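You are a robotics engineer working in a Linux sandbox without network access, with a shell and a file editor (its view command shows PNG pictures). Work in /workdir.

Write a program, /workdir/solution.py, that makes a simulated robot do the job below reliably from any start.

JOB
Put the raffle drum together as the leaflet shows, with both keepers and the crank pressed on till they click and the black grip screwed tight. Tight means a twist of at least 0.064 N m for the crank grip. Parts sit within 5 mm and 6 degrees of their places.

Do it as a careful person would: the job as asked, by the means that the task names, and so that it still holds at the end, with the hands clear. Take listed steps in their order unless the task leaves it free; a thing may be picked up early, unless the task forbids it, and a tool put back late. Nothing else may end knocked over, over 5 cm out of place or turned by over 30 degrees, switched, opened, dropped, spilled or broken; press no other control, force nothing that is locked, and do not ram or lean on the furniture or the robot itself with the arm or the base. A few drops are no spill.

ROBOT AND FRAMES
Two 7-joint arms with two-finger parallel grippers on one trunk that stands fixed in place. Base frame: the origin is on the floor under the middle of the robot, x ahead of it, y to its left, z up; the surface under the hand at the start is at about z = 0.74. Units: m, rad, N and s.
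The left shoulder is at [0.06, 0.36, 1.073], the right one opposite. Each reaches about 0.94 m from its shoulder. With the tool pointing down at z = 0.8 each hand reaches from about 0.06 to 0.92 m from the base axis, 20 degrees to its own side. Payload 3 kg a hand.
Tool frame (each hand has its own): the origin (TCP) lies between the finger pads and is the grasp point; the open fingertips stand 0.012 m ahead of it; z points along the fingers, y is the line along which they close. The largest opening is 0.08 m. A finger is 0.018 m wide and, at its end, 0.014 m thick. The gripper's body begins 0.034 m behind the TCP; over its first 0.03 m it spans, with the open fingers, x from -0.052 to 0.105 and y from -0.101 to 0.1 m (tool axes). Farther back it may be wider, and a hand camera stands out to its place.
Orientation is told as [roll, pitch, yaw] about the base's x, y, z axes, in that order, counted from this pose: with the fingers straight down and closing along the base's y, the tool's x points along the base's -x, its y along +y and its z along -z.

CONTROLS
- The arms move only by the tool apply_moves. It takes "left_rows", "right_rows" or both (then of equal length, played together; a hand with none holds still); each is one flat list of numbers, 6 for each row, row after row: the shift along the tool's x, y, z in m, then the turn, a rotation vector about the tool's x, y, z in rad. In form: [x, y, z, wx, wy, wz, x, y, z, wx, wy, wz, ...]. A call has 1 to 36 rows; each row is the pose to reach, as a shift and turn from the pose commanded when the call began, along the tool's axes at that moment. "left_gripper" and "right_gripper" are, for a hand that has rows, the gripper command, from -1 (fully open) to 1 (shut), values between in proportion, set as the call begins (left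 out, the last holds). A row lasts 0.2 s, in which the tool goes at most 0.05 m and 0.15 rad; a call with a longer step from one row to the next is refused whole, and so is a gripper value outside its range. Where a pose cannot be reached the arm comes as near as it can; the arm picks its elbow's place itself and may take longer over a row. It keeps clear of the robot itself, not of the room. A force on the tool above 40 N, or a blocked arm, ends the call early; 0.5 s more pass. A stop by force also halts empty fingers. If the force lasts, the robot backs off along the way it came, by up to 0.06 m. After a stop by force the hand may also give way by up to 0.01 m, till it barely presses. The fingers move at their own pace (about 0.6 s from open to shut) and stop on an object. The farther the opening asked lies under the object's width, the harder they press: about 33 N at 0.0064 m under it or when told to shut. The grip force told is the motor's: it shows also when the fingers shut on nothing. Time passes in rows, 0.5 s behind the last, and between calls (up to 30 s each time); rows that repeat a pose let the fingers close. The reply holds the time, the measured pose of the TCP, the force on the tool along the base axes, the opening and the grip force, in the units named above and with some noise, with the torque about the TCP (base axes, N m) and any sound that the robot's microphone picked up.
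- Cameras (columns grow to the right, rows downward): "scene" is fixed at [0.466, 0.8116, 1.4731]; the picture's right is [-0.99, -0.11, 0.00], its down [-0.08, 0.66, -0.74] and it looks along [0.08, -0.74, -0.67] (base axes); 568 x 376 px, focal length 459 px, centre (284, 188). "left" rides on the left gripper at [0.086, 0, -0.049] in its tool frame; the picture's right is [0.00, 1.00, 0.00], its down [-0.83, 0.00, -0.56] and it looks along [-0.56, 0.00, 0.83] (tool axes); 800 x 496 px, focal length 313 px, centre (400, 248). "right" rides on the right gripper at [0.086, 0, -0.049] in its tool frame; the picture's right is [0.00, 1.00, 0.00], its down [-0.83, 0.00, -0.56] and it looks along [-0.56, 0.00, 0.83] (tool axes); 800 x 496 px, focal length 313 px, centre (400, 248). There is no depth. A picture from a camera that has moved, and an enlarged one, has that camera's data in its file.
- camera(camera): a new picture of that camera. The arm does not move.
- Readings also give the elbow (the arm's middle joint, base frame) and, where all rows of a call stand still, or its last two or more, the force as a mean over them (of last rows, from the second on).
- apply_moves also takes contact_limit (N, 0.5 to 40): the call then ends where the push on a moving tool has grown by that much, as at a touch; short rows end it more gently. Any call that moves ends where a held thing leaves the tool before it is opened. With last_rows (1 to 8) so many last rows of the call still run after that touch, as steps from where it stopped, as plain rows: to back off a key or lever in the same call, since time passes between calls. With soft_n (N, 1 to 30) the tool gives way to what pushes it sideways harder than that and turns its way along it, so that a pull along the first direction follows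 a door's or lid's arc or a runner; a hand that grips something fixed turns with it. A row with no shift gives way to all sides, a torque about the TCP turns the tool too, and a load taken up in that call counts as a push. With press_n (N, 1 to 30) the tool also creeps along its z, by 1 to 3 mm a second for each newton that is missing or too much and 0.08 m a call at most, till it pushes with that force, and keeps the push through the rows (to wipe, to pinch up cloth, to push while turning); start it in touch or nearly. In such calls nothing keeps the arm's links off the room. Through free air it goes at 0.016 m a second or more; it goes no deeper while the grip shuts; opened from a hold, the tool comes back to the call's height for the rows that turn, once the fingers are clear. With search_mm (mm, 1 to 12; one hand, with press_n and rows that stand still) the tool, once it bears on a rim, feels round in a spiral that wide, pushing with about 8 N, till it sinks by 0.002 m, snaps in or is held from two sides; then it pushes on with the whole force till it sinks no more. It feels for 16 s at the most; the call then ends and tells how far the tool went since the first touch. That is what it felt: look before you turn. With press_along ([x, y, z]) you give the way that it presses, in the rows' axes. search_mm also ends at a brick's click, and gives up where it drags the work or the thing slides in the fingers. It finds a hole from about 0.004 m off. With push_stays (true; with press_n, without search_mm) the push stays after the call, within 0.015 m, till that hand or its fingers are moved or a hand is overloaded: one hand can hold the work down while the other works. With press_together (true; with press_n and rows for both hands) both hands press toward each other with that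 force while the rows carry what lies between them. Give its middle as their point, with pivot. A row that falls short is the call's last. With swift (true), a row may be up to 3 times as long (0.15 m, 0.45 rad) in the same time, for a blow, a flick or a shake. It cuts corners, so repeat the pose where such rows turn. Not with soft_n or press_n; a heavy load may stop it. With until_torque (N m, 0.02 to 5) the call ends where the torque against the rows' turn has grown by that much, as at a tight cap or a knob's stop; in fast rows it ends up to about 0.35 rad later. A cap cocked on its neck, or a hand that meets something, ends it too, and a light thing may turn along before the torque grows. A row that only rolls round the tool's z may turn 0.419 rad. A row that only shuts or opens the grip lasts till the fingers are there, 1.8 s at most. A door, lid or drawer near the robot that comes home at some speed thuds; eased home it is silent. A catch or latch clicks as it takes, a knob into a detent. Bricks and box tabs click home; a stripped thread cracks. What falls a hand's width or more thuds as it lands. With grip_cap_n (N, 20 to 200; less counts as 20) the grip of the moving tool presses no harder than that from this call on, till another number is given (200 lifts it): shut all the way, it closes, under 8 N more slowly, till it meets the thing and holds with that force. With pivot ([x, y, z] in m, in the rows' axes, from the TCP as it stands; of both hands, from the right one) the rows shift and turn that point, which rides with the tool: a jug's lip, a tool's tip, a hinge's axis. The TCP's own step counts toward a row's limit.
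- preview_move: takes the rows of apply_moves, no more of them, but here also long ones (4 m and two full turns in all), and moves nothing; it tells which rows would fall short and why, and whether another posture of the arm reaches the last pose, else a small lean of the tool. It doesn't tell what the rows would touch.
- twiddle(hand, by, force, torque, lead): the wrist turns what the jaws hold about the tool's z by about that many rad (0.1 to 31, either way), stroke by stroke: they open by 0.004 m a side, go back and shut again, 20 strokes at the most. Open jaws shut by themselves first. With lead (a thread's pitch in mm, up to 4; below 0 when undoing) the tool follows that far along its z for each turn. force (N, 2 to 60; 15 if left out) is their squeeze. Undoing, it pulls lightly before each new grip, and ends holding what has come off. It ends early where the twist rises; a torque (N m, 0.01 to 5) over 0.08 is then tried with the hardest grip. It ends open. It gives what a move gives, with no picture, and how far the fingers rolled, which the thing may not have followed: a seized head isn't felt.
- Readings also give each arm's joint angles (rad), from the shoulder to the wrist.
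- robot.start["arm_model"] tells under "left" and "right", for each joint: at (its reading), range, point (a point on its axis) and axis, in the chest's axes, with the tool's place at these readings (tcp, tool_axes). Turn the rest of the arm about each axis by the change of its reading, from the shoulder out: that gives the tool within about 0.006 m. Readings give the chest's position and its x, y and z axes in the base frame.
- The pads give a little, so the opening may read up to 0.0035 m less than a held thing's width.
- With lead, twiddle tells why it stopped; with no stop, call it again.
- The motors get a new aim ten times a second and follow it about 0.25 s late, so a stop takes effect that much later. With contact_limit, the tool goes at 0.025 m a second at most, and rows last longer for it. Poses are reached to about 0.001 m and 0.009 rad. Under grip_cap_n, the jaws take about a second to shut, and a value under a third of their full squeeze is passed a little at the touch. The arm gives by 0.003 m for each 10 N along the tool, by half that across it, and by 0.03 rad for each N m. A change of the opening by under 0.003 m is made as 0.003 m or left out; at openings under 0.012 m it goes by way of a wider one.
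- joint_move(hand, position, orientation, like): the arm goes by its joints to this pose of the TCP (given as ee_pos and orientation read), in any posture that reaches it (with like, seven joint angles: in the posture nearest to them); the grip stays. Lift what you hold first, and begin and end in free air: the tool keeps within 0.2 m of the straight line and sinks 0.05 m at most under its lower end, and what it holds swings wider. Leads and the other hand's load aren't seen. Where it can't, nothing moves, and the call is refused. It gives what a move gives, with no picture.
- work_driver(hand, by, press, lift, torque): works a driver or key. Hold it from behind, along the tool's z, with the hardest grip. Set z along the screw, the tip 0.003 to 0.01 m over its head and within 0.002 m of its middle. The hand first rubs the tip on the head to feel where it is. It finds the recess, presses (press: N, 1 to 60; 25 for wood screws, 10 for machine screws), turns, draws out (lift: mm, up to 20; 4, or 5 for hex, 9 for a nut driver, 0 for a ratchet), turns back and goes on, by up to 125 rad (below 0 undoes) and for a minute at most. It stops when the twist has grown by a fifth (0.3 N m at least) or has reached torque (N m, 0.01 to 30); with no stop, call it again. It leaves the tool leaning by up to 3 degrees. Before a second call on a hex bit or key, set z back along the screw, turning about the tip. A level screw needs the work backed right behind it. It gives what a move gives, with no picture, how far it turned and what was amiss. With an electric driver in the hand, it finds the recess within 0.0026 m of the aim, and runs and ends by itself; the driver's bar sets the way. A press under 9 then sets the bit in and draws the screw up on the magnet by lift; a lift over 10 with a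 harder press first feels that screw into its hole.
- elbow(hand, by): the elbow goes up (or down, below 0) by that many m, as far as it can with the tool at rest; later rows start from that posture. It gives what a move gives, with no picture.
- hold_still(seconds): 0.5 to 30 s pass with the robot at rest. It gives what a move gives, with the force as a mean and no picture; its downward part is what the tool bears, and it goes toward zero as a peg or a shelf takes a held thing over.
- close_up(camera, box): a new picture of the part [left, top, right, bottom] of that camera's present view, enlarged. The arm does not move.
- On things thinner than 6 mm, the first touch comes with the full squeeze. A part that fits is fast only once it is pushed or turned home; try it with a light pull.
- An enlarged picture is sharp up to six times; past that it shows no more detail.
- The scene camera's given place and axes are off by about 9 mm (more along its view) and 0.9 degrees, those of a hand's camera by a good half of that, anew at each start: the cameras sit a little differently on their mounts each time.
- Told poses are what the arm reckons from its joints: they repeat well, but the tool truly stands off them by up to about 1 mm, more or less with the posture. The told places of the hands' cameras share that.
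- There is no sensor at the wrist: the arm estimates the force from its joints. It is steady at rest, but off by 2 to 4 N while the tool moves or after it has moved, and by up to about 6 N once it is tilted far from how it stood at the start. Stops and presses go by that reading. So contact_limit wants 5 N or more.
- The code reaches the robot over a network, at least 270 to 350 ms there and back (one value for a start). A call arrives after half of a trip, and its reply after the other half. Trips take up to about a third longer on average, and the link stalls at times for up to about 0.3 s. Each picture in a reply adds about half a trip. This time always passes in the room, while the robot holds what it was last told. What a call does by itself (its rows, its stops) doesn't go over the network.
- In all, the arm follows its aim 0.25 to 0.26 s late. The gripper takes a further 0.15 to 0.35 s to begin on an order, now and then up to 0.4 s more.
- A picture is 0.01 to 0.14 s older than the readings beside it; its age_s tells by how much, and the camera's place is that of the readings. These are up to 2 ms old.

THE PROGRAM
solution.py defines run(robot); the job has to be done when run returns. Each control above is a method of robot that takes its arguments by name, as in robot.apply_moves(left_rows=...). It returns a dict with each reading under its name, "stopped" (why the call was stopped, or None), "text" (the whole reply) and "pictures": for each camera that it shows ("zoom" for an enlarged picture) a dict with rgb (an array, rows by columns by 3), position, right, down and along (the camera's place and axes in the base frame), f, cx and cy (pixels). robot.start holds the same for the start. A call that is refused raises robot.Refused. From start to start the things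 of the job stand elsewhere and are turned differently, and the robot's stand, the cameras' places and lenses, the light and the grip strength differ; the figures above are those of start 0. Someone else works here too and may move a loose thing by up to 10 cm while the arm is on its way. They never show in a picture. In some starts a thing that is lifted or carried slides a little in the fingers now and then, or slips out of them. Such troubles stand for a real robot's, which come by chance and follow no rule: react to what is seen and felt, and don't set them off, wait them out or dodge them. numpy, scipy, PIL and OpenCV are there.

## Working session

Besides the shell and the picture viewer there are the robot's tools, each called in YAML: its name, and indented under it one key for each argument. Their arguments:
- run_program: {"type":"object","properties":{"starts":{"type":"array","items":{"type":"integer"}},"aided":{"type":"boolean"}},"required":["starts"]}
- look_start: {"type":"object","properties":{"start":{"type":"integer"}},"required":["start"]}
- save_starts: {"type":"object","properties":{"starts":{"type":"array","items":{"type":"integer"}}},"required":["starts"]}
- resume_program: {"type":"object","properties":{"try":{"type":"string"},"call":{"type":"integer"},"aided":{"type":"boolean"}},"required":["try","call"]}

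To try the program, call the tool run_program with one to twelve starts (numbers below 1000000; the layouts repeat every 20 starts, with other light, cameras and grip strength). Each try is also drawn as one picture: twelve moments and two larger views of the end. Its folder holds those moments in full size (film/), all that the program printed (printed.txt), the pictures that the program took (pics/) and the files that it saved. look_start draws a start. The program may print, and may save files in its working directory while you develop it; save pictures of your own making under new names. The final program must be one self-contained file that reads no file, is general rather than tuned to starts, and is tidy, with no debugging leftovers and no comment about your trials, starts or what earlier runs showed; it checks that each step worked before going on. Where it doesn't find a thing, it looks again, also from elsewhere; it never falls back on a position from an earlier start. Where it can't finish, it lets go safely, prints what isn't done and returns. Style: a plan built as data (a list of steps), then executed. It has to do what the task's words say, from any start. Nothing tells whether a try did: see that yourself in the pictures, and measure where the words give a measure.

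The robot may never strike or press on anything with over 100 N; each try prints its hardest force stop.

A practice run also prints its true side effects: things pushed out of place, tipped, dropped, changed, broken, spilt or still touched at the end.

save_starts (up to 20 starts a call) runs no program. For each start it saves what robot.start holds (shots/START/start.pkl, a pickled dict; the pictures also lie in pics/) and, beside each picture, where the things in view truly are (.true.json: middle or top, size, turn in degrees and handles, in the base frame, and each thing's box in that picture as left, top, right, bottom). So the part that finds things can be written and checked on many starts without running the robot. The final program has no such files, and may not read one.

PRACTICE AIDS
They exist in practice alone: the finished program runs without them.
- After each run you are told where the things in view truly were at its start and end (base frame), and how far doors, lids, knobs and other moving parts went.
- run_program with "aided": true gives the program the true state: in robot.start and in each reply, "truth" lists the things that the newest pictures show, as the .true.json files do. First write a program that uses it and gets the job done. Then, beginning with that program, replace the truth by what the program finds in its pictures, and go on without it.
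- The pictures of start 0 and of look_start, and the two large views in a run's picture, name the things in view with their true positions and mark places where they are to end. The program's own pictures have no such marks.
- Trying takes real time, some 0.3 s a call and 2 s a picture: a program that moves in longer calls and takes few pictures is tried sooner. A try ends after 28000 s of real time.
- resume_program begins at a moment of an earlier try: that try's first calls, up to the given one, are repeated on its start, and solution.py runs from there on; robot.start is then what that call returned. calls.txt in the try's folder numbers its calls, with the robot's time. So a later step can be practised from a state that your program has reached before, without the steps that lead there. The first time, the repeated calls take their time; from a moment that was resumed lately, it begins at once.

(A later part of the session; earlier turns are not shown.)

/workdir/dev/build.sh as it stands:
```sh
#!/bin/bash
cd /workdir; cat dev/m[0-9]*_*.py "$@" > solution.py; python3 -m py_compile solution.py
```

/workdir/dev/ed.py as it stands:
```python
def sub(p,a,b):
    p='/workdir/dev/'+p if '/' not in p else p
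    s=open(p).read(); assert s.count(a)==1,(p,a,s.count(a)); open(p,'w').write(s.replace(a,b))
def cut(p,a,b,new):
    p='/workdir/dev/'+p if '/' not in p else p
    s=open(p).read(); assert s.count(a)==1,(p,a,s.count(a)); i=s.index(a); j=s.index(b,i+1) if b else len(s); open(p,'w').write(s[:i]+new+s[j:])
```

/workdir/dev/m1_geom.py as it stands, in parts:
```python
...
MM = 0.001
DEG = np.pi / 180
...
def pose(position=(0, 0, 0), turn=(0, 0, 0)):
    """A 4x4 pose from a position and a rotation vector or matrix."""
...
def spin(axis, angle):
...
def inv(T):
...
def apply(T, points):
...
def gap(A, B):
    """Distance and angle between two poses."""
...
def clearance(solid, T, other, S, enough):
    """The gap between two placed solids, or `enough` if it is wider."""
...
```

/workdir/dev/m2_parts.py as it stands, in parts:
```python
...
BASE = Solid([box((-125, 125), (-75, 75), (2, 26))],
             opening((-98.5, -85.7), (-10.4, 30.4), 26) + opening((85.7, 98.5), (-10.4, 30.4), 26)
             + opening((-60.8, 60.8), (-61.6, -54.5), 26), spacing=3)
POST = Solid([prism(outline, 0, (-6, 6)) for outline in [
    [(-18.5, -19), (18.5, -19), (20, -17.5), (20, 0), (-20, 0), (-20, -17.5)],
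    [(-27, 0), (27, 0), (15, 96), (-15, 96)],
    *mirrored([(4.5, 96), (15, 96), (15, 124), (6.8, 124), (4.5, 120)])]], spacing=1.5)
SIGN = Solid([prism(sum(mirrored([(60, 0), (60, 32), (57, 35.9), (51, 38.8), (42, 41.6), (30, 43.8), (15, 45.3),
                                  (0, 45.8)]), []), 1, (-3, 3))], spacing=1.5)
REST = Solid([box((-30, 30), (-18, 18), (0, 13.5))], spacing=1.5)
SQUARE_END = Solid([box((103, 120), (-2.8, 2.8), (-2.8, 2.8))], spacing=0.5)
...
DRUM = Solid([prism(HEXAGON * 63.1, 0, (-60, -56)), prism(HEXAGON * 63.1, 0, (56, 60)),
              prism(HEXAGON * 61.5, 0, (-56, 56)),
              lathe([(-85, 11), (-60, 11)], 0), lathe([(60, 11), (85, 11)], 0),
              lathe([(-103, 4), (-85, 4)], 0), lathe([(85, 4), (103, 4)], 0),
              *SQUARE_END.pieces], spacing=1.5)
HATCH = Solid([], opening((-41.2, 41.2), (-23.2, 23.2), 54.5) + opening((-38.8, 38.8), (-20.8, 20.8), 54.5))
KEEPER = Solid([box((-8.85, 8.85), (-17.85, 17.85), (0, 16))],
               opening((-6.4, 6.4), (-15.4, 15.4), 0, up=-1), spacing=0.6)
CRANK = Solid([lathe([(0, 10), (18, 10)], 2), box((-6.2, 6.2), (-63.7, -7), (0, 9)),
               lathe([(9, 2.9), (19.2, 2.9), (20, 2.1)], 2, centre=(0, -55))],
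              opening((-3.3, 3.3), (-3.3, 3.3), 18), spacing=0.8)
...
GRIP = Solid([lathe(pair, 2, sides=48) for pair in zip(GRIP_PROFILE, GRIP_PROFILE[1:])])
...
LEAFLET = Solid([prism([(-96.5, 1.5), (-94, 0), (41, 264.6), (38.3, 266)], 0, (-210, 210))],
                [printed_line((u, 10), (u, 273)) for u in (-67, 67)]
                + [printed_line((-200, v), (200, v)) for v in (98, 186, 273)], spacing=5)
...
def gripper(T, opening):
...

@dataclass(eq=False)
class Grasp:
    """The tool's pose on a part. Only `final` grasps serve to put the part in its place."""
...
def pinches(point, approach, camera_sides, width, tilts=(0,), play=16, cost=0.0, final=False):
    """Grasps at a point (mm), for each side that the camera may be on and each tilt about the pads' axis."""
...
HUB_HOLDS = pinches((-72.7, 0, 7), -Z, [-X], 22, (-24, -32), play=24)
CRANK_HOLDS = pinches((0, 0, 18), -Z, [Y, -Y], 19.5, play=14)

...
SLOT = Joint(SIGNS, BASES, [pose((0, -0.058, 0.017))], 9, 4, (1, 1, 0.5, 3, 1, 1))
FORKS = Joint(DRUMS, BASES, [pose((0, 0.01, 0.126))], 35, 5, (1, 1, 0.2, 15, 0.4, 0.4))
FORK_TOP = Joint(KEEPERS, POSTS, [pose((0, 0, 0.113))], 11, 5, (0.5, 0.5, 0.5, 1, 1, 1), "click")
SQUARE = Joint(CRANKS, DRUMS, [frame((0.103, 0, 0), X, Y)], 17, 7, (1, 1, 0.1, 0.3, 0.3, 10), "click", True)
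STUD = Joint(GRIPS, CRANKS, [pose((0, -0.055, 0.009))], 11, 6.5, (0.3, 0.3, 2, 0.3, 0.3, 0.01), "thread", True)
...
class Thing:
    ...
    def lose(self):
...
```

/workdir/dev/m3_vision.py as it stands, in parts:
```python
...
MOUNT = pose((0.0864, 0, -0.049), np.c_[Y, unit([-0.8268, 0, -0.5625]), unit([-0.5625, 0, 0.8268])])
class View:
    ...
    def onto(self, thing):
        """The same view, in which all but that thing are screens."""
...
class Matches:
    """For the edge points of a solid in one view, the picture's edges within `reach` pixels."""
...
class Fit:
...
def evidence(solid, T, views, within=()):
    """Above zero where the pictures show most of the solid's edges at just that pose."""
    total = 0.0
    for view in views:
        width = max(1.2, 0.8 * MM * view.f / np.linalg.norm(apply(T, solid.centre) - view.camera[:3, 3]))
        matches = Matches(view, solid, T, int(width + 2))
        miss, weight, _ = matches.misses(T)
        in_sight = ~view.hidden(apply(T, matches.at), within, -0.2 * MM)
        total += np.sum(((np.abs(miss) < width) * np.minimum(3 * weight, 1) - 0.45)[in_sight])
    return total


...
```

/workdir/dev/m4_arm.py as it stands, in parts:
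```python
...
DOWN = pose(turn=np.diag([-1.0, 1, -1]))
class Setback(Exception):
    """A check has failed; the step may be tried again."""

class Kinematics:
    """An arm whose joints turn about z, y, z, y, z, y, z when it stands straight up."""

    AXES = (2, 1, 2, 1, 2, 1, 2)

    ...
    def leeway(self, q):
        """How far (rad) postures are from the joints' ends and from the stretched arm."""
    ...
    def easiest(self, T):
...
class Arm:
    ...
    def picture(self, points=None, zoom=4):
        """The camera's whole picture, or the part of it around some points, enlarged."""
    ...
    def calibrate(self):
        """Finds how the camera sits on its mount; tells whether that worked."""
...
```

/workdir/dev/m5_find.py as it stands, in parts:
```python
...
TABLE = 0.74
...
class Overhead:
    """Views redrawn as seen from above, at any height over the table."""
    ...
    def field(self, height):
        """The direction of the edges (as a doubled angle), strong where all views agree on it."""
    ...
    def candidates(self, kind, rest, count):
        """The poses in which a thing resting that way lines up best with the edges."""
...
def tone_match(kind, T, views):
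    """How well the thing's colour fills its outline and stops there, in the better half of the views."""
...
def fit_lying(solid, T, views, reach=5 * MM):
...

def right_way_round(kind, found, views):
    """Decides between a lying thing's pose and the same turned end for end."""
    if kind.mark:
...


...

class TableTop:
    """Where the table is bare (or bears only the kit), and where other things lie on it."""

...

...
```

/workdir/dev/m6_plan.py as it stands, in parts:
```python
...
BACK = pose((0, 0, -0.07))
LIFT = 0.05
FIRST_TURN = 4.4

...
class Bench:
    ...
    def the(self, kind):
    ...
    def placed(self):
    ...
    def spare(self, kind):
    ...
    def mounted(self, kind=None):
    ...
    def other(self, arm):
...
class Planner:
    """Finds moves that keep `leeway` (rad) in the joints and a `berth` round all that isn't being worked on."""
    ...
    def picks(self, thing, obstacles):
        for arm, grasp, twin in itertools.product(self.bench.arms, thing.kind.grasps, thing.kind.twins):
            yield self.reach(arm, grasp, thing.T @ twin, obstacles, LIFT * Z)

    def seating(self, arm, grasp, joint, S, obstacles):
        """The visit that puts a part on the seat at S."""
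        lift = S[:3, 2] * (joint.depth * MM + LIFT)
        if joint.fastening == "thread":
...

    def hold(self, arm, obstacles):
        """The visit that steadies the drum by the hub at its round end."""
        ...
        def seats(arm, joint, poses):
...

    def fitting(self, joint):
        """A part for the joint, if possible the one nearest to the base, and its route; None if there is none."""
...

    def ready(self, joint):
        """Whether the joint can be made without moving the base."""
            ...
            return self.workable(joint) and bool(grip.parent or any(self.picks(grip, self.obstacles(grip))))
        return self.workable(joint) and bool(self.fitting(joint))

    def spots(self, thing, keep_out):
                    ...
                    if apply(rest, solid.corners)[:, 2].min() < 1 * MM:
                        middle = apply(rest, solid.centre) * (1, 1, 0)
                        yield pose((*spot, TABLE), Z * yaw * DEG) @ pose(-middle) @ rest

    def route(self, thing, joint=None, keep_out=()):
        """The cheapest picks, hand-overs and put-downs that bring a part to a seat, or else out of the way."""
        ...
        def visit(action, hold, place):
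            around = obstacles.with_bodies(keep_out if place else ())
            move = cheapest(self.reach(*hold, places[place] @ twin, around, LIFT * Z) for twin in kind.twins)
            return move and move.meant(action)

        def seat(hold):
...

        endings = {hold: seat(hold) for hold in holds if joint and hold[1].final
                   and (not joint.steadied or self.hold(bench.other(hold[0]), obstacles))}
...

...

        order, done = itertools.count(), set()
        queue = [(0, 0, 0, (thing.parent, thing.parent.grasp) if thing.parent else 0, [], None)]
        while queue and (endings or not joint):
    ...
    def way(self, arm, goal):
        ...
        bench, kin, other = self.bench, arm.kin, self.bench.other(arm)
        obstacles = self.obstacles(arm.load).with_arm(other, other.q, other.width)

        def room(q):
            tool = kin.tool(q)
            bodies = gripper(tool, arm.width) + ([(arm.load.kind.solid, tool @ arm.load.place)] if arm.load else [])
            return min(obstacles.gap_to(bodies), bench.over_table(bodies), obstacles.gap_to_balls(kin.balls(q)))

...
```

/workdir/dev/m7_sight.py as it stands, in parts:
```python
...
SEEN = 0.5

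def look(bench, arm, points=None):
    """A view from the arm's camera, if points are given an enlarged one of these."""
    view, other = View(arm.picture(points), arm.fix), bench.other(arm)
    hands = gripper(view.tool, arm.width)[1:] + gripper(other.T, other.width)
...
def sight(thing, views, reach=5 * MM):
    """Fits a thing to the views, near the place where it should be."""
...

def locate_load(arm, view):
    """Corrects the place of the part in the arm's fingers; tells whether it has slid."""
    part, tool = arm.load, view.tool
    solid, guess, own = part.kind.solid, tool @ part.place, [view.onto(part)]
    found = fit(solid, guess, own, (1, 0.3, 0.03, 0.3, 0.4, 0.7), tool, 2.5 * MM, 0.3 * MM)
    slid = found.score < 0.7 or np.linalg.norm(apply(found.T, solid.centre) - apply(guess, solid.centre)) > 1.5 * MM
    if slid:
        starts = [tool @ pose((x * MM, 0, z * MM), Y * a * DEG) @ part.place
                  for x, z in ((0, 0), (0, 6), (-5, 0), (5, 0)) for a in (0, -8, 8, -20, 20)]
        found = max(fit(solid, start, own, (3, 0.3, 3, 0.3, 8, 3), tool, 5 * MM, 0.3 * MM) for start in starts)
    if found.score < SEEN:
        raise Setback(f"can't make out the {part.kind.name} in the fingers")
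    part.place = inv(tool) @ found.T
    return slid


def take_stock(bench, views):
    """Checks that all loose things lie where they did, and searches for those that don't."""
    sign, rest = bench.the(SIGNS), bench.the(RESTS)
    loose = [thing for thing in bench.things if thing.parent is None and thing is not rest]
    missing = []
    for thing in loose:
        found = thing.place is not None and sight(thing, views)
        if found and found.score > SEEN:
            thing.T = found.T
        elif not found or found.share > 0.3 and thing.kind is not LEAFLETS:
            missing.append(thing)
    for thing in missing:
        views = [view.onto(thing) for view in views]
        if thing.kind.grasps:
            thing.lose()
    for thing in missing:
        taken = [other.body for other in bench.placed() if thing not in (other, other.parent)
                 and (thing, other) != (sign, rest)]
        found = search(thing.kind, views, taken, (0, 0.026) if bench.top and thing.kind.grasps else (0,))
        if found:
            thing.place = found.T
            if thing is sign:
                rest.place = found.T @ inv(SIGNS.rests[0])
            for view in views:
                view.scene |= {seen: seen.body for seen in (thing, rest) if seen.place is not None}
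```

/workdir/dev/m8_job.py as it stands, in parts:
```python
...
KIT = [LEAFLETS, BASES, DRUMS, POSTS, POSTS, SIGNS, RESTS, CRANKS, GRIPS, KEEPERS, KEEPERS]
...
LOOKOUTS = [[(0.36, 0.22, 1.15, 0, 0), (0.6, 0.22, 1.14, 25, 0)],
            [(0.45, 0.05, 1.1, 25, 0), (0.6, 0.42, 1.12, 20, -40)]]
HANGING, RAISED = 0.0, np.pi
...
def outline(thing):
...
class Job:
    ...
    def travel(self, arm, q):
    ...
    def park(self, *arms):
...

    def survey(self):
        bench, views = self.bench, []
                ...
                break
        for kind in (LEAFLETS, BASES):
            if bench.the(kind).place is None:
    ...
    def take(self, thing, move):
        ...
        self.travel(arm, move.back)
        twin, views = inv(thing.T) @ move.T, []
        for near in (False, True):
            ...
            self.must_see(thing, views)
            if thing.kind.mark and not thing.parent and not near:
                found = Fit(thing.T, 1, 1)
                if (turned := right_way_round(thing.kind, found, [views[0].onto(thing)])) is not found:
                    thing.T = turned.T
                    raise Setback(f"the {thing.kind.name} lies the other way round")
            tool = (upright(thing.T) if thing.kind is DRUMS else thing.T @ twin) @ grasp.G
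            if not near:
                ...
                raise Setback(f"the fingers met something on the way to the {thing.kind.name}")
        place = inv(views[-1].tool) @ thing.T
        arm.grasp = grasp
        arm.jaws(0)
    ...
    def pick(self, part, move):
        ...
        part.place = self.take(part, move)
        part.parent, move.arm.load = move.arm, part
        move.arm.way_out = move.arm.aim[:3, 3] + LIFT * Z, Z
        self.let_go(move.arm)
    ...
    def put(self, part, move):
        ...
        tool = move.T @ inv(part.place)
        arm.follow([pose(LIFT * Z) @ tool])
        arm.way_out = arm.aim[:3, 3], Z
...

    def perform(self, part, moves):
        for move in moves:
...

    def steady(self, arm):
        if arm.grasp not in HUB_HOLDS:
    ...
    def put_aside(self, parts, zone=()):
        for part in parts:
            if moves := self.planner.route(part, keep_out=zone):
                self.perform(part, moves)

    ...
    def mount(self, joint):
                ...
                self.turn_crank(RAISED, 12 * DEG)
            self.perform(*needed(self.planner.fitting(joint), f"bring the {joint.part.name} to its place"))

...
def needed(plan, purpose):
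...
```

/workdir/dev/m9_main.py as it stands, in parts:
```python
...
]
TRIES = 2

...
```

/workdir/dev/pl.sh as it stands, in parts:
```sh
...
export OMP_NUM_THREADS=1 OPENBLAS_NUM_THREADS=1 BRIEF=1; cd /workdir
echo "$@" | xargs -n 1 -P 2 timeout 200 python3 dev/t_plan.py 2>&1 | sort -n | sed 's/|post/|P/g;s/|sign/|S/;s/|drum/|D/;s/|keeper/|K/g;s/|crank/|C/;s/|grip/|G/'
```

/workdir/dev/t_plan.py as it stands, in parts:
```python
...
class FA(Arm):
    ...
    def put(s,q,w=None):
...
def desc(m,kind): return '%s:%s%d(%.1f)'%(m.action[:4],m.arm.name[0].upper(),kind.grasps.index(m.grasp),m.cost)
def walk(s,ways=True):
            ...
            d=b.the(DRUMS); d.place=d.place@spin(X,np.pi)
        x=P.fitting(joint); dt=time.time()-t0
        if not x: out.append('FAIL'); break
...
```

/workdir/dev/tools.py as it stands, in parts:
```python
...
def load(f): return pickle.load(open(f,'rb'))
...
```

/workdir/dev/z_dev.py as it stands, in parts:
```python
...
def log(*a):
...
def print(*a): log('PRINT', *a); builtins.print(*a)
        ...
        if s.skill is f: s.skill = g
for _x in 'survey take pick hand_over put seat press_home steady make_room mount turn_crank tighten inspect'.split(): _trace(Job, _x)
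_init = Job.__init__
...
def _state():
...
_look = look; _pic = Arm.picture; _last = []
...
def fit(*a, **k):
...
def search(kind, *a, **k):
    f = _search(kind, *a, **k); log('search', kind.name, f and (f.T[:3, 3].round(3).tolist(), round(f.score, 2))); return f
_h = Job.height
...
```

View /workdir/pics/a.png

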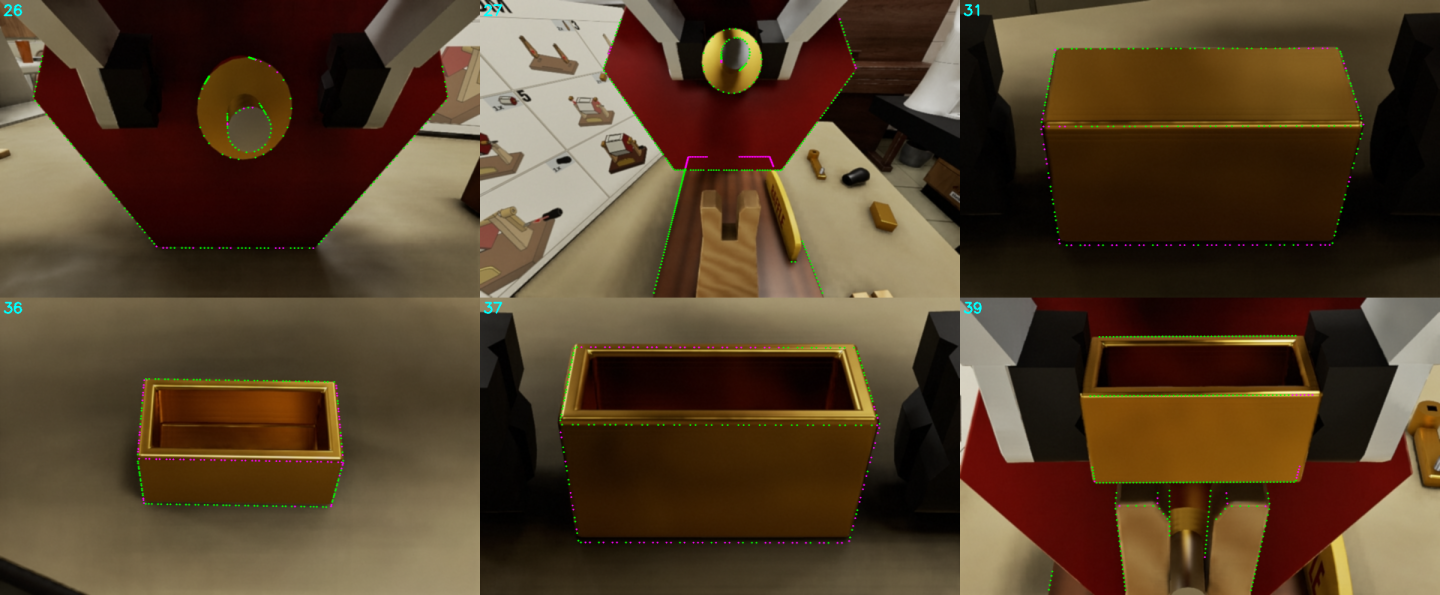

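```bash
cd /workdir && export OMP_NUM_THREADS=1 OPENBLAS_NUM_THREADS=1 && python3 - <<'EOF'
exec(open('/workdir/dev/ed.py').read())
p='m2_parts.py'
cut(p,'''@dataclass(eq=False)
class Kind:''','CRANK_HOLDS =','''def resting(solid, *ways):
    """The solid's poses on a table, centred on the origin, after turns about y and then x (degrees)."""
    rests = [spin(X, roll * DEG) @ spin(Y, pitch * DEG) for pitch, roll in ways]
    return [pose(-np.r_[apply(T, solid.centre)[:2], apply(T, solid.corners)[:, 2].min()]) @ T for T in rests]


@dataclass(eq=False)
class Kind:
    """A sort of thing: the merit that a sighting of it needs, how it can lie (the usual way first), the turns
    that leave it the same, its grasps, its colour, and how high it is lifted."""
    name: str
    solid: Solid
    merit: float
    rests: list
    twins: list = field(default_factory=lambda: [pose()])
    grasps: list = field(default_factory=list)
    tone: str = None
    lift: float = 0.05


HALF_TURNS = [pose(), spin(Z, np.pi)]
LEAFLETS = Kind("leaflet", LEAFLET, 0.9, [pose()])
BASES = Kind("base", BASE, 1.35, [pose()])
RESTS = Kind("sign rest", REST, 1.35, [pose()])
POSTS = Kind("post", POST, 1.3, resting(POST, (-90, 0)), HALF_TURNS,
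             pinches((0, 0, 114), -Z, [X], 30, (0, 15, -15, 30, -30), final=True)
             + pinches((7.7, 0, 35), -X, [Z, -Z], 46, (0, 20, -20, 35, -35))
             + pinches((7.7, 0, 65), -X, [Z, -Z], 38.5, (0, 20, -20), play=11, cost=1))
SIGNS = Kind("sign", SIGN, 1.7, [pose((0, 0, 0.005)), *resting(SIGN, (0, 90))], HALF_TURNS,
             pinches((0, 0, 36), -Z, [X], 6, (0, 15, -15, 30, -30), final=True)
             + pinches((30, 0, 34), -Z, [X], 6, (0, -20), cost=1, final=True)
             + pinches((-30, 0, 34), -Z, [X], 6, (0, 20), cost=1, final=True)
             + pinches((-18, 10.6, 22.5), -Y, [X, -X], 45, (0, 30, -30))
             + pinches((18, 10.6, 22.5), -Y, [X, -X], 45, (0, 30, -30)), "yellow")
DRUMS = Kind("drum", DRUM, 1.0, [pose((0, 0, 0.0546))], [spin(X, k * 60 * DEG) for k in range(6)],
             pinches((-72.7, 0, 4), -Z, [-X], 22, (-20, -30), play=24, final=True)
             + pinches((72.7, 0, 4), -Z, [X], 22, (-20, -30), play=24, final=True), lift=0.09)
KEEPERS = Kind("keeper", KEEPER, 1.75, resting(KEEPER, (0, 0), (180, 0), (90, 0), (0, 90)), HALF_TURNS,
               pinches((0, 0, 13.7), -Z, [X], 35.6, (0, 15, -15, 28, -28), play=14, final=True)
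               + pinches((0, 0, 13.7), -Z, [Y], 17.7, (0, 25, -25), play=14)
               + pinches((0, 0, 2.3), Z, [Y], 17.7, (0, 25, -25), play=14)
               + pinches((5.5, 0, 13.5), -X - Z, [X, -X], 35.6, play=14, cost=0.5)
               + pinches((5.5, 0, 2.5), -X + Z, [X, -X], 35.6, play=14, cost=0.5)
               + pinches((0, 10, 13.5), -Y - Z, [Y, -Y], 17.7, play=14, cost=0.5)
               + pinches((5, 0, 8), -X, [Y, -Y], 16, (0, 25, -25), play=14, cost=1), "yellow")
CRANKS = Kind("crank", CRANK, 1.6, resting(CRANK, (0, 0), (180, -1.8), (90, 3.4), (-90, 3.4)), [pose()],
              pinches((0, 0, 17), -Z, [Y], 19.5, (0, -15, 15, -28, 28), play=14, final=True)
              + pinches((0, 0, 17), -Z, [-Y], 19.5, (0, -15, 15, -28, 28), play=14)
              + pinches((0, -30, 4), Z, [Y, -Y], 12.4, (0, 25, -25), play=14)
              + pinches((6, -34, 4.5), -X, [Y, -Y], 9, (0, 30, -30), play=14)
              + pinches((-6, -34, 4.5), X, [Y, -Y], 9, (0, 30, -30), play=14), "yellow")
GRIPS = Kind("grip", GRIP, 1.75, resting(GRIP, (-84, 0), (0, 0), (180, 0)), [spin(Z, k * 90 * DEG) for k in range(4)],
             pinches((0, 0, 32), -Z, [X], 24, final=True)
             + pinches((3.5, 0, 5), -X, [-Z, Z], 19.5, (0, 20, -20, 32, -32), play=18)
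             + pinches((0, 0, 3), Z, [X], 19.5), "black")

POST_HOLDS = pinches((0, 0, 105), -Z, [X, -X], 30, (0, 15, -15, 30, -30), play=20)
HUB_HOLDS = pinches((-72.7, 0, 7), -Z, [-X], 22, (-24, -32), play=24)
''')
p='m3_vision.py'
sub(p,"matches = Matches(view, solid, T, int(width + 2))\n        miss, weight, _","matches = Matches(view, solid, T, int(width + 2), most=2000)\n        miss, weight, _")
p='m4_arm.py'
sub(p,'''class Kinematics:''','''class Slide(Setback):
    """A part has slid so far in the fingers that its moves have to be planned anew."""


class Kinematics:''')
p='m5_find.py'
cut(p,"def right_way_round(","class TableTop",'''def marked_way(T, views):
    """Of the poses in which the drum's body looks the same, the one that puts its square end and hatch right."""
    T = max((T @ half for half in HALF_TURNS), key=lambda S: evidence(SQUARE_END, S, views, [(DRUM, S)]))
    rolled = max((T @ twin for twin in DRUMS.twins), key=lambda S: evidence(HATCH, S, views))
    return rolled if evidence(HATCH, rolled, views) > max(evidence(HATCH, T, views), 0) + 25 else T


def right_way_round(kind, T, views):
    """Decides between a lying thing's pose and the same turned end for end."""
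    if kind is DRUMS:
        return marked_way(T, views)
    middle = pose(apply(T, kind.solid.centre))
    found, turned = (fit_lying(kind.solid, middle @ half @ inv(middle) @ T, views) for half in HALF_TURNS)
    return turned.T if turned.score > found.score + 0.03 else T


def sightings(kind, overhead, taken, rests):
    """Where a thing of that kind may lie outside the solids `taken`, with the merit of each sighting, best first."""
    found = []
    for rest in rests:
        free = ((score, T) for score, T in overhead.candidates(kind, rest, 30)
                if all(clearance(kind.solid, T, *body, 0) > -4 * MM for body in taken))
        for score, T in itertools.islice(free, 5 if kind.tone else 2):
            best = fit_lying(kind.solid, T, overhead.views, max(2 * overhead.cell, 5 * MM))
            best.score += score + (tone_match(kind, best.T, overhead.views) if kind.tone else 0)
            found.append(best)
    return sorted(found, reverse=True)


def any_rest(kind):
    """A part's ways to lie: on the table, on the sign's rest or the like, or on the base."""
    return [pose(height * Z) @ rest for height in (0, 0.013, 0.026) for rest in kind.rests]


def search(kind, views, taken):
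    """The likeliest pose of a thing of that kind (or None), and whether that is beyond doubt."""
    overhead = Overhead(views, (4 if kind.solid.radius > 0.1 else 2.5) * MM)
    found = sightings(kind, overhead, taken, kind.rests[:1])
    if found and found[0].score > kind.merit:
        return right_way_round(kind, found[0].T, views), True
    found = sightings(kind, overhead, taken, any_rest(kind)) if kind.grasps else []
    return found[0].T if found and found[0].score > 0.6 * kind.merit else None, False


def examine(kind, T, views):
    """The pose, lying or leaning, that enlarged views show for a part near T; None if they don't show one."""
    solid, middle = kind.solid, apply(T, kind.solid.centre)[:2]
    overhead = Overhead(views, solid.radius / 30, np.array([middle - 2.2 * solid.radius, middle + 2.2 * solid.radius]))
    lying = [found.T for found in sightings(kind, overhead, [], any_rest(kind))[:10]]
    lying += [fit_lying(solid, pose(apply(T, solid.centre)) @ HALF_TURNS[1] @ pose(-apply(T, solid.centre)) @ T, views).T
              for T in lying]
    leaning = [fit(solid, T, views, (5, 5, 5, 10, 10, 10), pose(apply(T, solid.centre)), 6 * MM).T for T in lying]
    merits = [evidence(solid, T, views) * weight for poses, weight in ((lying, 1.2), (leaning, 1)) for T in poses]
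    best = (lying + leaning)[np.argmax(merits)]
    if max(merits) > 0:
        return marked_way(best, views) if kind is DRUMS else best


''')
p='m6_plan.py'
sub(p,"LIFT = 0.05\n","")
sub(p,"obstacles, LIFT * Z)\n\n    def seating","obstacles, thing.kind.lift * Z)\n\n    def seating")
sub(p,"(joint.depth * MM + LIFT)","(joint.depth * MM + joint.part.lift)")
sub(p,"around, LIFT * Z)","around, kind.lift * Z)")
sub(p,"""                        middle = apply(rest, solid.centre) * (1, 1, 0)
                        yield pose((*spot, TABLE), Z * yaw * DEG) @ pose(-middle) @ rest""","""                        yield pose((*spot, TABLE), Z * yaw * DEG) @ rest""")
sub(p,"""        endings = {hold: seat(hold) for hold in holds if joint and hold[1].final""","""        start = (thing.parent, thing.parent.grasp) if thing.parent else 0
        endings = {hold: seat(hold) for hold in filter(None, [start, *holds]) if joint and hold[1].final""")
sub(p,"queue = [(0, 0, 0, (thing.parent, thing.parent.grasp) if thing.parent else 0, [], None)]","queue = [(0, 0, 0, start, [], None)]")
cut(p,"    def fitting(self, joint):","    def ready(",'''    def part_for(self, joint):
        """A part that can be brought to the joint, if possible the one nearest to the base; None if there is none."""
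        base = self.bench.the(BASES)
        parts = sorted(self.bench.spare(joint.part), key=lambda part: (not part.parent, gap(part.T, base.T)[0]))
        return next((part for part in parts if self.route(part, joint)), None)

''')
sub(p,"bool(self.fitting(joint))","bool(self.part_for(joint))")
sub(p,"""            bodies = gripper(tool, arm.width) + ([(arm.load.kind.solid, tool @ arm.load.place)] if arm.load else [])
""","""            bodies = gripper(tool, arm.width) + [(arm.load.kind.solid, tool @ spin(Y, sag) @ arm.load.place)
                                                 for sag in sags]
""")
sub(p,"""other.q, other.width)

""","""other.q, other.width)
        sags = [] if not arm.load else [0, 15 * DEG] if arm.load.kind is DRUMS else [0]

""")
p='m7_sight.py'
sub(p,"def look(bench, arm, points=None):","def look(bench, arm, points=None, zoom=4):")
sub(p,"arm.picture(points)","arm.picture(points, zoom)")
cut(p,"def locate_load(",None,'''def locate_load(arm, view):
    """Corrects the place of the part in the arm's fingers."""
    part, tool = arm.load, view.tool
    solid, guess, own = part.kind.solid, tool @ part.place, [view.onto(part)]
    found = fit(solid, guess, own, (1, 0.3, 0.03, 0.3, 0.4, 0.7), tool, 2.5 * MM, 0.3 * MM)
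    if found.score < 0.7 or np.linalg.norm(apply(found.T, solid.centre) - apply(guess, solid.centre)) > 1.5 * MM:
        starts = [tool @ pose((x * MM, 0, z * MM), Y * a * DEG) @ part.place
                  for x, z in ((0, 0), (0, 6), (-5, 0), (5, 0)) for a in (0, -8, 8, -20, 20)]
        found = max(fit(solid, start, own, (3, 0.3, 3, 0.3, 8, 3), tool, 5 * MM, 0.3 * MM) for start in starts)
    if found.score < SEEN:
        raise Setback(f"can't make out the {part.kind.name} in the fingers")
    part.place = inv(tool) @ found.T
    view.scene[part] = part.body
    if np.any(np.greater(gap(arm.grasp.G, inv(part.place)), (4 * MM, 5 * DEG))):
        arm.grasp = replace(arm.grasp, G=inv(part.place))
        raise Slide(f"the {part.kind.name} keeps sliding in the fingers")


def take_stock(bench, views):
    """Checks that all loose things lie where they did and searches for those that don't.

    Returns the parts that need a closer look."""
    sign, rest = bench.the(SIGNS), bench.the(RESTS)
    missing, doubtful = [], []
    for thing in bench.things:
        if thing.parent is None and (thing is not rest or sign.joint):
            found = thing.place is not None and sight(thing, views)
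            if found and found.score > SEEN:
                thing.T = found.T
            elif not found or found.share > 0.3:
                missing.append(thing)
    for thing in missing:
        views = [view.onto(thing) for view in views]
        if thing.kind.grasps:
            thing.lose()
    for thing in missing:
        taken = [other.body for other in bench.placed() if other.parent is None and other not in (thing, rest)]
        T, sure = search(thing.kind, views, taken)
        if T is not None:
            thing.place = T
            if thing is sign and rest.place is None:
                rest.place = T @ inv(SIGNS.rests[0])
            if thing.kind.grasps and (bench.top or not sure):
                doubtful.append(thing)
            for view in views:
                view.scene |= {seen: seen.body for seen in (thing, rest) if seen.place is not None}
    return doubtful
''')
p='m8_job.py'
sub(p,"[(0.45, 0.05, 1.1, 25, 0), (0.6, 0.42, 1.12, 20, -40)]]","[(0.45, 0.05, 1.1, 25, 0), (0.74, 0.28, 1.14, 10, -80)]]")
cut(p,"    def survey(self):","        for kind in (LEAFLETS, BASES):",'''    def look_round(self, lookouts, points=None):
        views = []
        self.park()
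        for arm in self.bench.arms:
            for x, y, z, pitch, yaw in lookouts * (arm.load is None):
                T = pose((x, y * arm.side, z), Z * yaw * DEG * arm.side) @ spin(Y, pitch * DEG) @ DOWN
                self.travel(arm, arm.kin.easiest(T))
                if arm.fix is not None or arm.calibrate():
                    views.append(look(self.bench, arm, points, zoom=6))
            self.park(arm)
        return views

    def survey(self):
        bench, views = self.bench, []
        for lookouts in LOOKOUTS:
            views += self.look_round(lookouts)
            if any(arm.fix is None for arm in bench.arms):
                continue
            for part in take_stock(bench, views):
                around = np.vstack([outline(part) + shift for shift in np.vstack([np.eye(3), -np.eye(3)]) * 0.025])
                part.place = examine(part.kind, part.T, [view.onto(part) for view in self.look_round(lookouts, around)])
            if bench.placed() == bench.things:
                break
''')
sub(p,'''            if thing.kind.mark and not thing.parent and not near:
                found = Fit(thing.T, 1, 1)
                if (turned := right_way_round(thing.kind, found, [views[0].onto(thing)])) is not found:
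                    thing.T = turned.T
                    raise Setback(f"the {thing.kind.name} lies the other way round")
''','''            if thing.kind is DRUMS and not thing.parent and not near:
                before, thing.T = thing.T, marked_way(thing.T, [views[0].onto(thing)])
                if before[:, 0] @ thing.T[:, 0] < 0:
                    raise Setback("the drum lies the other way round")
''')
sub(p,"        twin, views = inv(thing.T) @ move.T, []","        twin, views = pose() if thing.kind is DRUMS else inv(thing.T) @ move.T, []")
sub(p,"        place = inv(views[-1].tool) @ thing.T\n","")
sub(p,"""        part.parent, move.arm.load = move.arm, part
        move.arm.way_out = move.arm.aim[:3, 3] + LIFT * Z, Z""","""        part.parent, move.arm.load = move.arm, part
        move.arm.way_out = move.arm.aim[:3, 3] + part.kind.lift * Z, Z""")
sub(p,"pose(LIFT * Z) @ tool","pose(part.kind.lift * Z) @ tool")
cut(p,"    def perform(self","    def steady",'''    def bring(self, part, joint=None, zone=(), slides=5):
        """Takes a part to a seat of the joint, or else to a free spot outside the zone."""
        try:
            for move in needed(self.planner.route(part, joint, zone), f"move the {part.kind.name}"):
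                getattr(self, move.action)(part, move)
        except Slide:
            if not slides:
                raise
            self.bring(part, joint, zone, slides - 1)

''')
sub(p,"""            if moves := self.planner.route(part, keep_out=zone):
                self.perform(part, moves)""","""            if self.planner.route(part, keep_out=zone):
                self.bring(part, zone=zone)""")
sub(p,"""self.perform(*needed(self.planner.fitting(joint), f"bring the {joint.part.name} to its place"))""","""self.bring(needed(self.planner.part_for(joint), f"bring the {joint.part.name} to its place"), joint)""")
p='t_plan.py'
sub(p,"x=P.fitting(joint);","x=P.part_for(joint); x=x and (x,P.route(x,joint));")
p='z_dev.py'
sub(p,"def look(bench, arm, points=None):\n    v = _look(bench, arm, points)","def look(bench, arm, points=None, **k):\n    v = _look(bench, arm, points, **k)")
sub(p,"f and (f.T[:3, 3].round(3).tolist(), round(f.score, 2))); return f","f[0] is not None and f[0][:3, 3].round(3).tolist(), f[1]); return f\n_examine = examine\ndef examine(kind, T, views):\n    f = _examine(kind, T, views); log('examine', kind.name, [v.id for v in views], f is not None and (f[:3, 3].round(3).tolist(), f[2, :3].round(2).tolist()))\n    if f is not None: _rec.append(('examine', KIT.index(kind), [v.id for v in views], _state(), f, 1))\n    return f")
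sub(p,"'survey take","'survey bring take")
EOF
cat > /tmp/d5.py <<'EOF'
import sys; A=sys.argv[1:]; sys.argv=['x']
exec(open('/workdir/dev/t_plan.py').read())
b=walk(0,False); P=Planner(b)
for a in b.arms:
    a.put(a.parked)
    for L in LOOKOUTS:
        for x,y,z,pitch,yaw in L:
            T = pose((x, y * a.side, z), Z * yaw * DEG * a.side) @ spin(Y, pitch * DEG) @ DOWN
            q=a.kin.easiest(T); print(q,a.kin.leeway(q).round(2),(T@MOUNT)[:3,3])
rng=np.random.default_rng(0)
for j in (STUD,SQUARE,FORK_TOP,FORKS,SLOT):
    for t in b.mounted(j.part): t.lose()
    if j is SQUARE: b.the(DRUMS).place=FORKS.seats[0]
    for k,r in enumerate(j.part.rests):
      for xy in ((0.5,-0.1),(0.5,0.35)):
        t.place=pose((*xy,TABLE),Z*rng.uniform(0,7))@r; t0=time.time()
        ms=P.route(t,j); print(t.kind.name,k,ms and ' '.join(desc(m,t.kind) for m in ms),'%.0fs'%(time.time()-t0),flush=True)
    t.lose()
EOF
BRIEF=1 timeout 550 python3 /tmp/d5.py
```

```text
0 |post |post |sign |drum |keeper |keeper |crank |grip 15s
[ 0.243 -0.741  0.151  2.529  0.104  1.35   0.332] 0.51 [0.274 0.22  1.199]
[0.156 0.293 0.072 1.46  0.078 1.815 0.232] 0.64 [0.542 0.22  1.221]
[0.554 0.055 0.023 1.892 0.231 1.567 0.532] 0.94 [0.392 0.05  1.181]
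[ 0.144  0.469  0.029  1.233 -0.178  1.501 -1.208] 0.48 [0.727 0.355 1.203]
[ 0.243 -0.741  0.151  2.529  0.104  1.35   0.332] 0.51 [ 0.274 -0.22   1.199]
[0.156 0.293 0.072 1.46  0.078 1.815 0.232] 0.64 [ 0.542 -0.22   1.221]
[0.554 0.055 0.023 1.892 0.231 1.567 0.532] 0.94 [ 0.392 -0.05   1.181]
[ 0.144  0.469  0.029  1.233 -0.178  1.501 -1.208] 0.48 [ 0.727 -0.355  1.203]
grip 0 pick:L1(1.6) hand:R0(0.6) seat:R0(0.5) 1s
grip 0 pick:L1(0.5) hand:R0(0.6) seat:R0(0.5) 1s
grip 1 pick:R0(0.4) seat:R0(0.5) 0s
grip 1 pick:L0(0.5) put:L0(0.3) pick:R0(0.3) seat:R0(0.5) 2s
grip 2 pick:L11(0.4) hand:R0(0.6) seat:R0(0.5) 1s
grip 2 pick:L11(0.5) hand:R0(0.6) seat:R0(0.5) 1s
crank 0 pick:R0(0.3) seat:R0(0.8) 0s
crank 0 pick:L0(0.4) put:L0(0.3) pick:R0(1.3) seat:R0(0.8) 1s
crank 1 pick:L10(0.5) hand:R0(0.6) seat:R0(0.8) 0s
crank 1 pick:L10(0.5) hand:R0(0.6) seat:R0(0.8) 0s
crank 2 pick:L23(1.7) hand:R1(2.9) seat:R1(1.3) 2s
crank 2 pick:L23(1.8) hand:R1(2.9) seat:R1(1.3) 2s
crank 3 pick:L17(1.8) hand:R1(2.4) seat:R1(1.3) 3s
crank 3 pick:L17(1.9) hand:R1(2.4) seat:R1(1.3) 2s
keeper 0 pick:L0(0.4) seat:L0(0.5) 0s
keeper 0 pick:L0(0.5) seat:L0(0.5) 0s
keeper 1 pick:R8(0.4) hand:L0(0.6) seat:L0(0.5) 1s
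keeper 1 pick:L8(0.5) hand:R0(0.6) seat:R0(0.9) 1s
keeper 2 pick:R17(1.4) hand:L4(2.9) seat:L4(1.6) 6s
keeper 2 pick:L17(1.5) hand:R4(2.7) seat:R4(1.8) 4s
keeper 3 None 4s
keeper 3 None 0s
drum 0 pick:L0(0.4) seat:L0(1.0) 0s
drum 0 pick:L0(0.4) seat:L0(1.0) 0s
sign 0 pick:L0(0.4) seat:L0(0.3) 0s
sign 0 pick:L0(0.5) seat:L0(0.3) 0s
sign 1 None 13s
sign 1 None 12s
```

```bash
cd /workdir && export OMP_NUM_THREADS=1 OPENBLAS_NUM_THREADS=1 && python3 - <<'EOF'
exec(open('/workdir/dev/ed.py').read())
p='m2_parts.py'
cut(p,"               + pinches((5.5, 0, 13.5)","               + pinches((5, 0, 8)","               + pinches((0, 10, 13.7), -Z, [Y], 17.7, (-30,), play=14, cost=1)\n")
sub(p,"""             + pinches((18, 10.6, 22.5), -Y, [X, -X], 45, (0, 30, -30)), "yellow")""","""             + pinches((50, 0, 20), -X, [Z, -Z], 6, (0, -30)), "yellow")""")
sub(p,"pinches((-18, 10.6, 22.5), -Y, [X, -X], 45, (0, 30, -30))","pinches((0, 10.6, 23), -Y, [X, -X], 45.5, (0, 25, -25))")
EOF
sed -i 's/^    for k,r in enumerate(j.part.rests):/    for k,r in list(enumerate(j.part.rests))[-1:]*(j in (SLOT,FORK_TOP)):/' /tmp/d5.py; BRIEF=1 timeout 550 python3 /tmp/d5.py | tail -4; sed -i 's/^TRIES = 2/TRIES = 3/' dev/m9_main.py; dev/build.sh dev/z_dev.py
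```

```text
keeper 3 pick:L11(1.6) put:L11(1.4) pick:L0(0.4) seat:L0(0.5) 2s
keeper 3 pick:L11(1.7) put:L11(1.4) pick:L0(0.4) seat:L0(0.5) 1s
sign 1 pick:L9(0.4) hand:R15(0.6) hand:L0(0.6) seat:L0(0.3) 2s
sign 1 pick:L9(0.5) hand:R15(0.6) hand:L0(0.6) seat:L0(0.3) 1s
```

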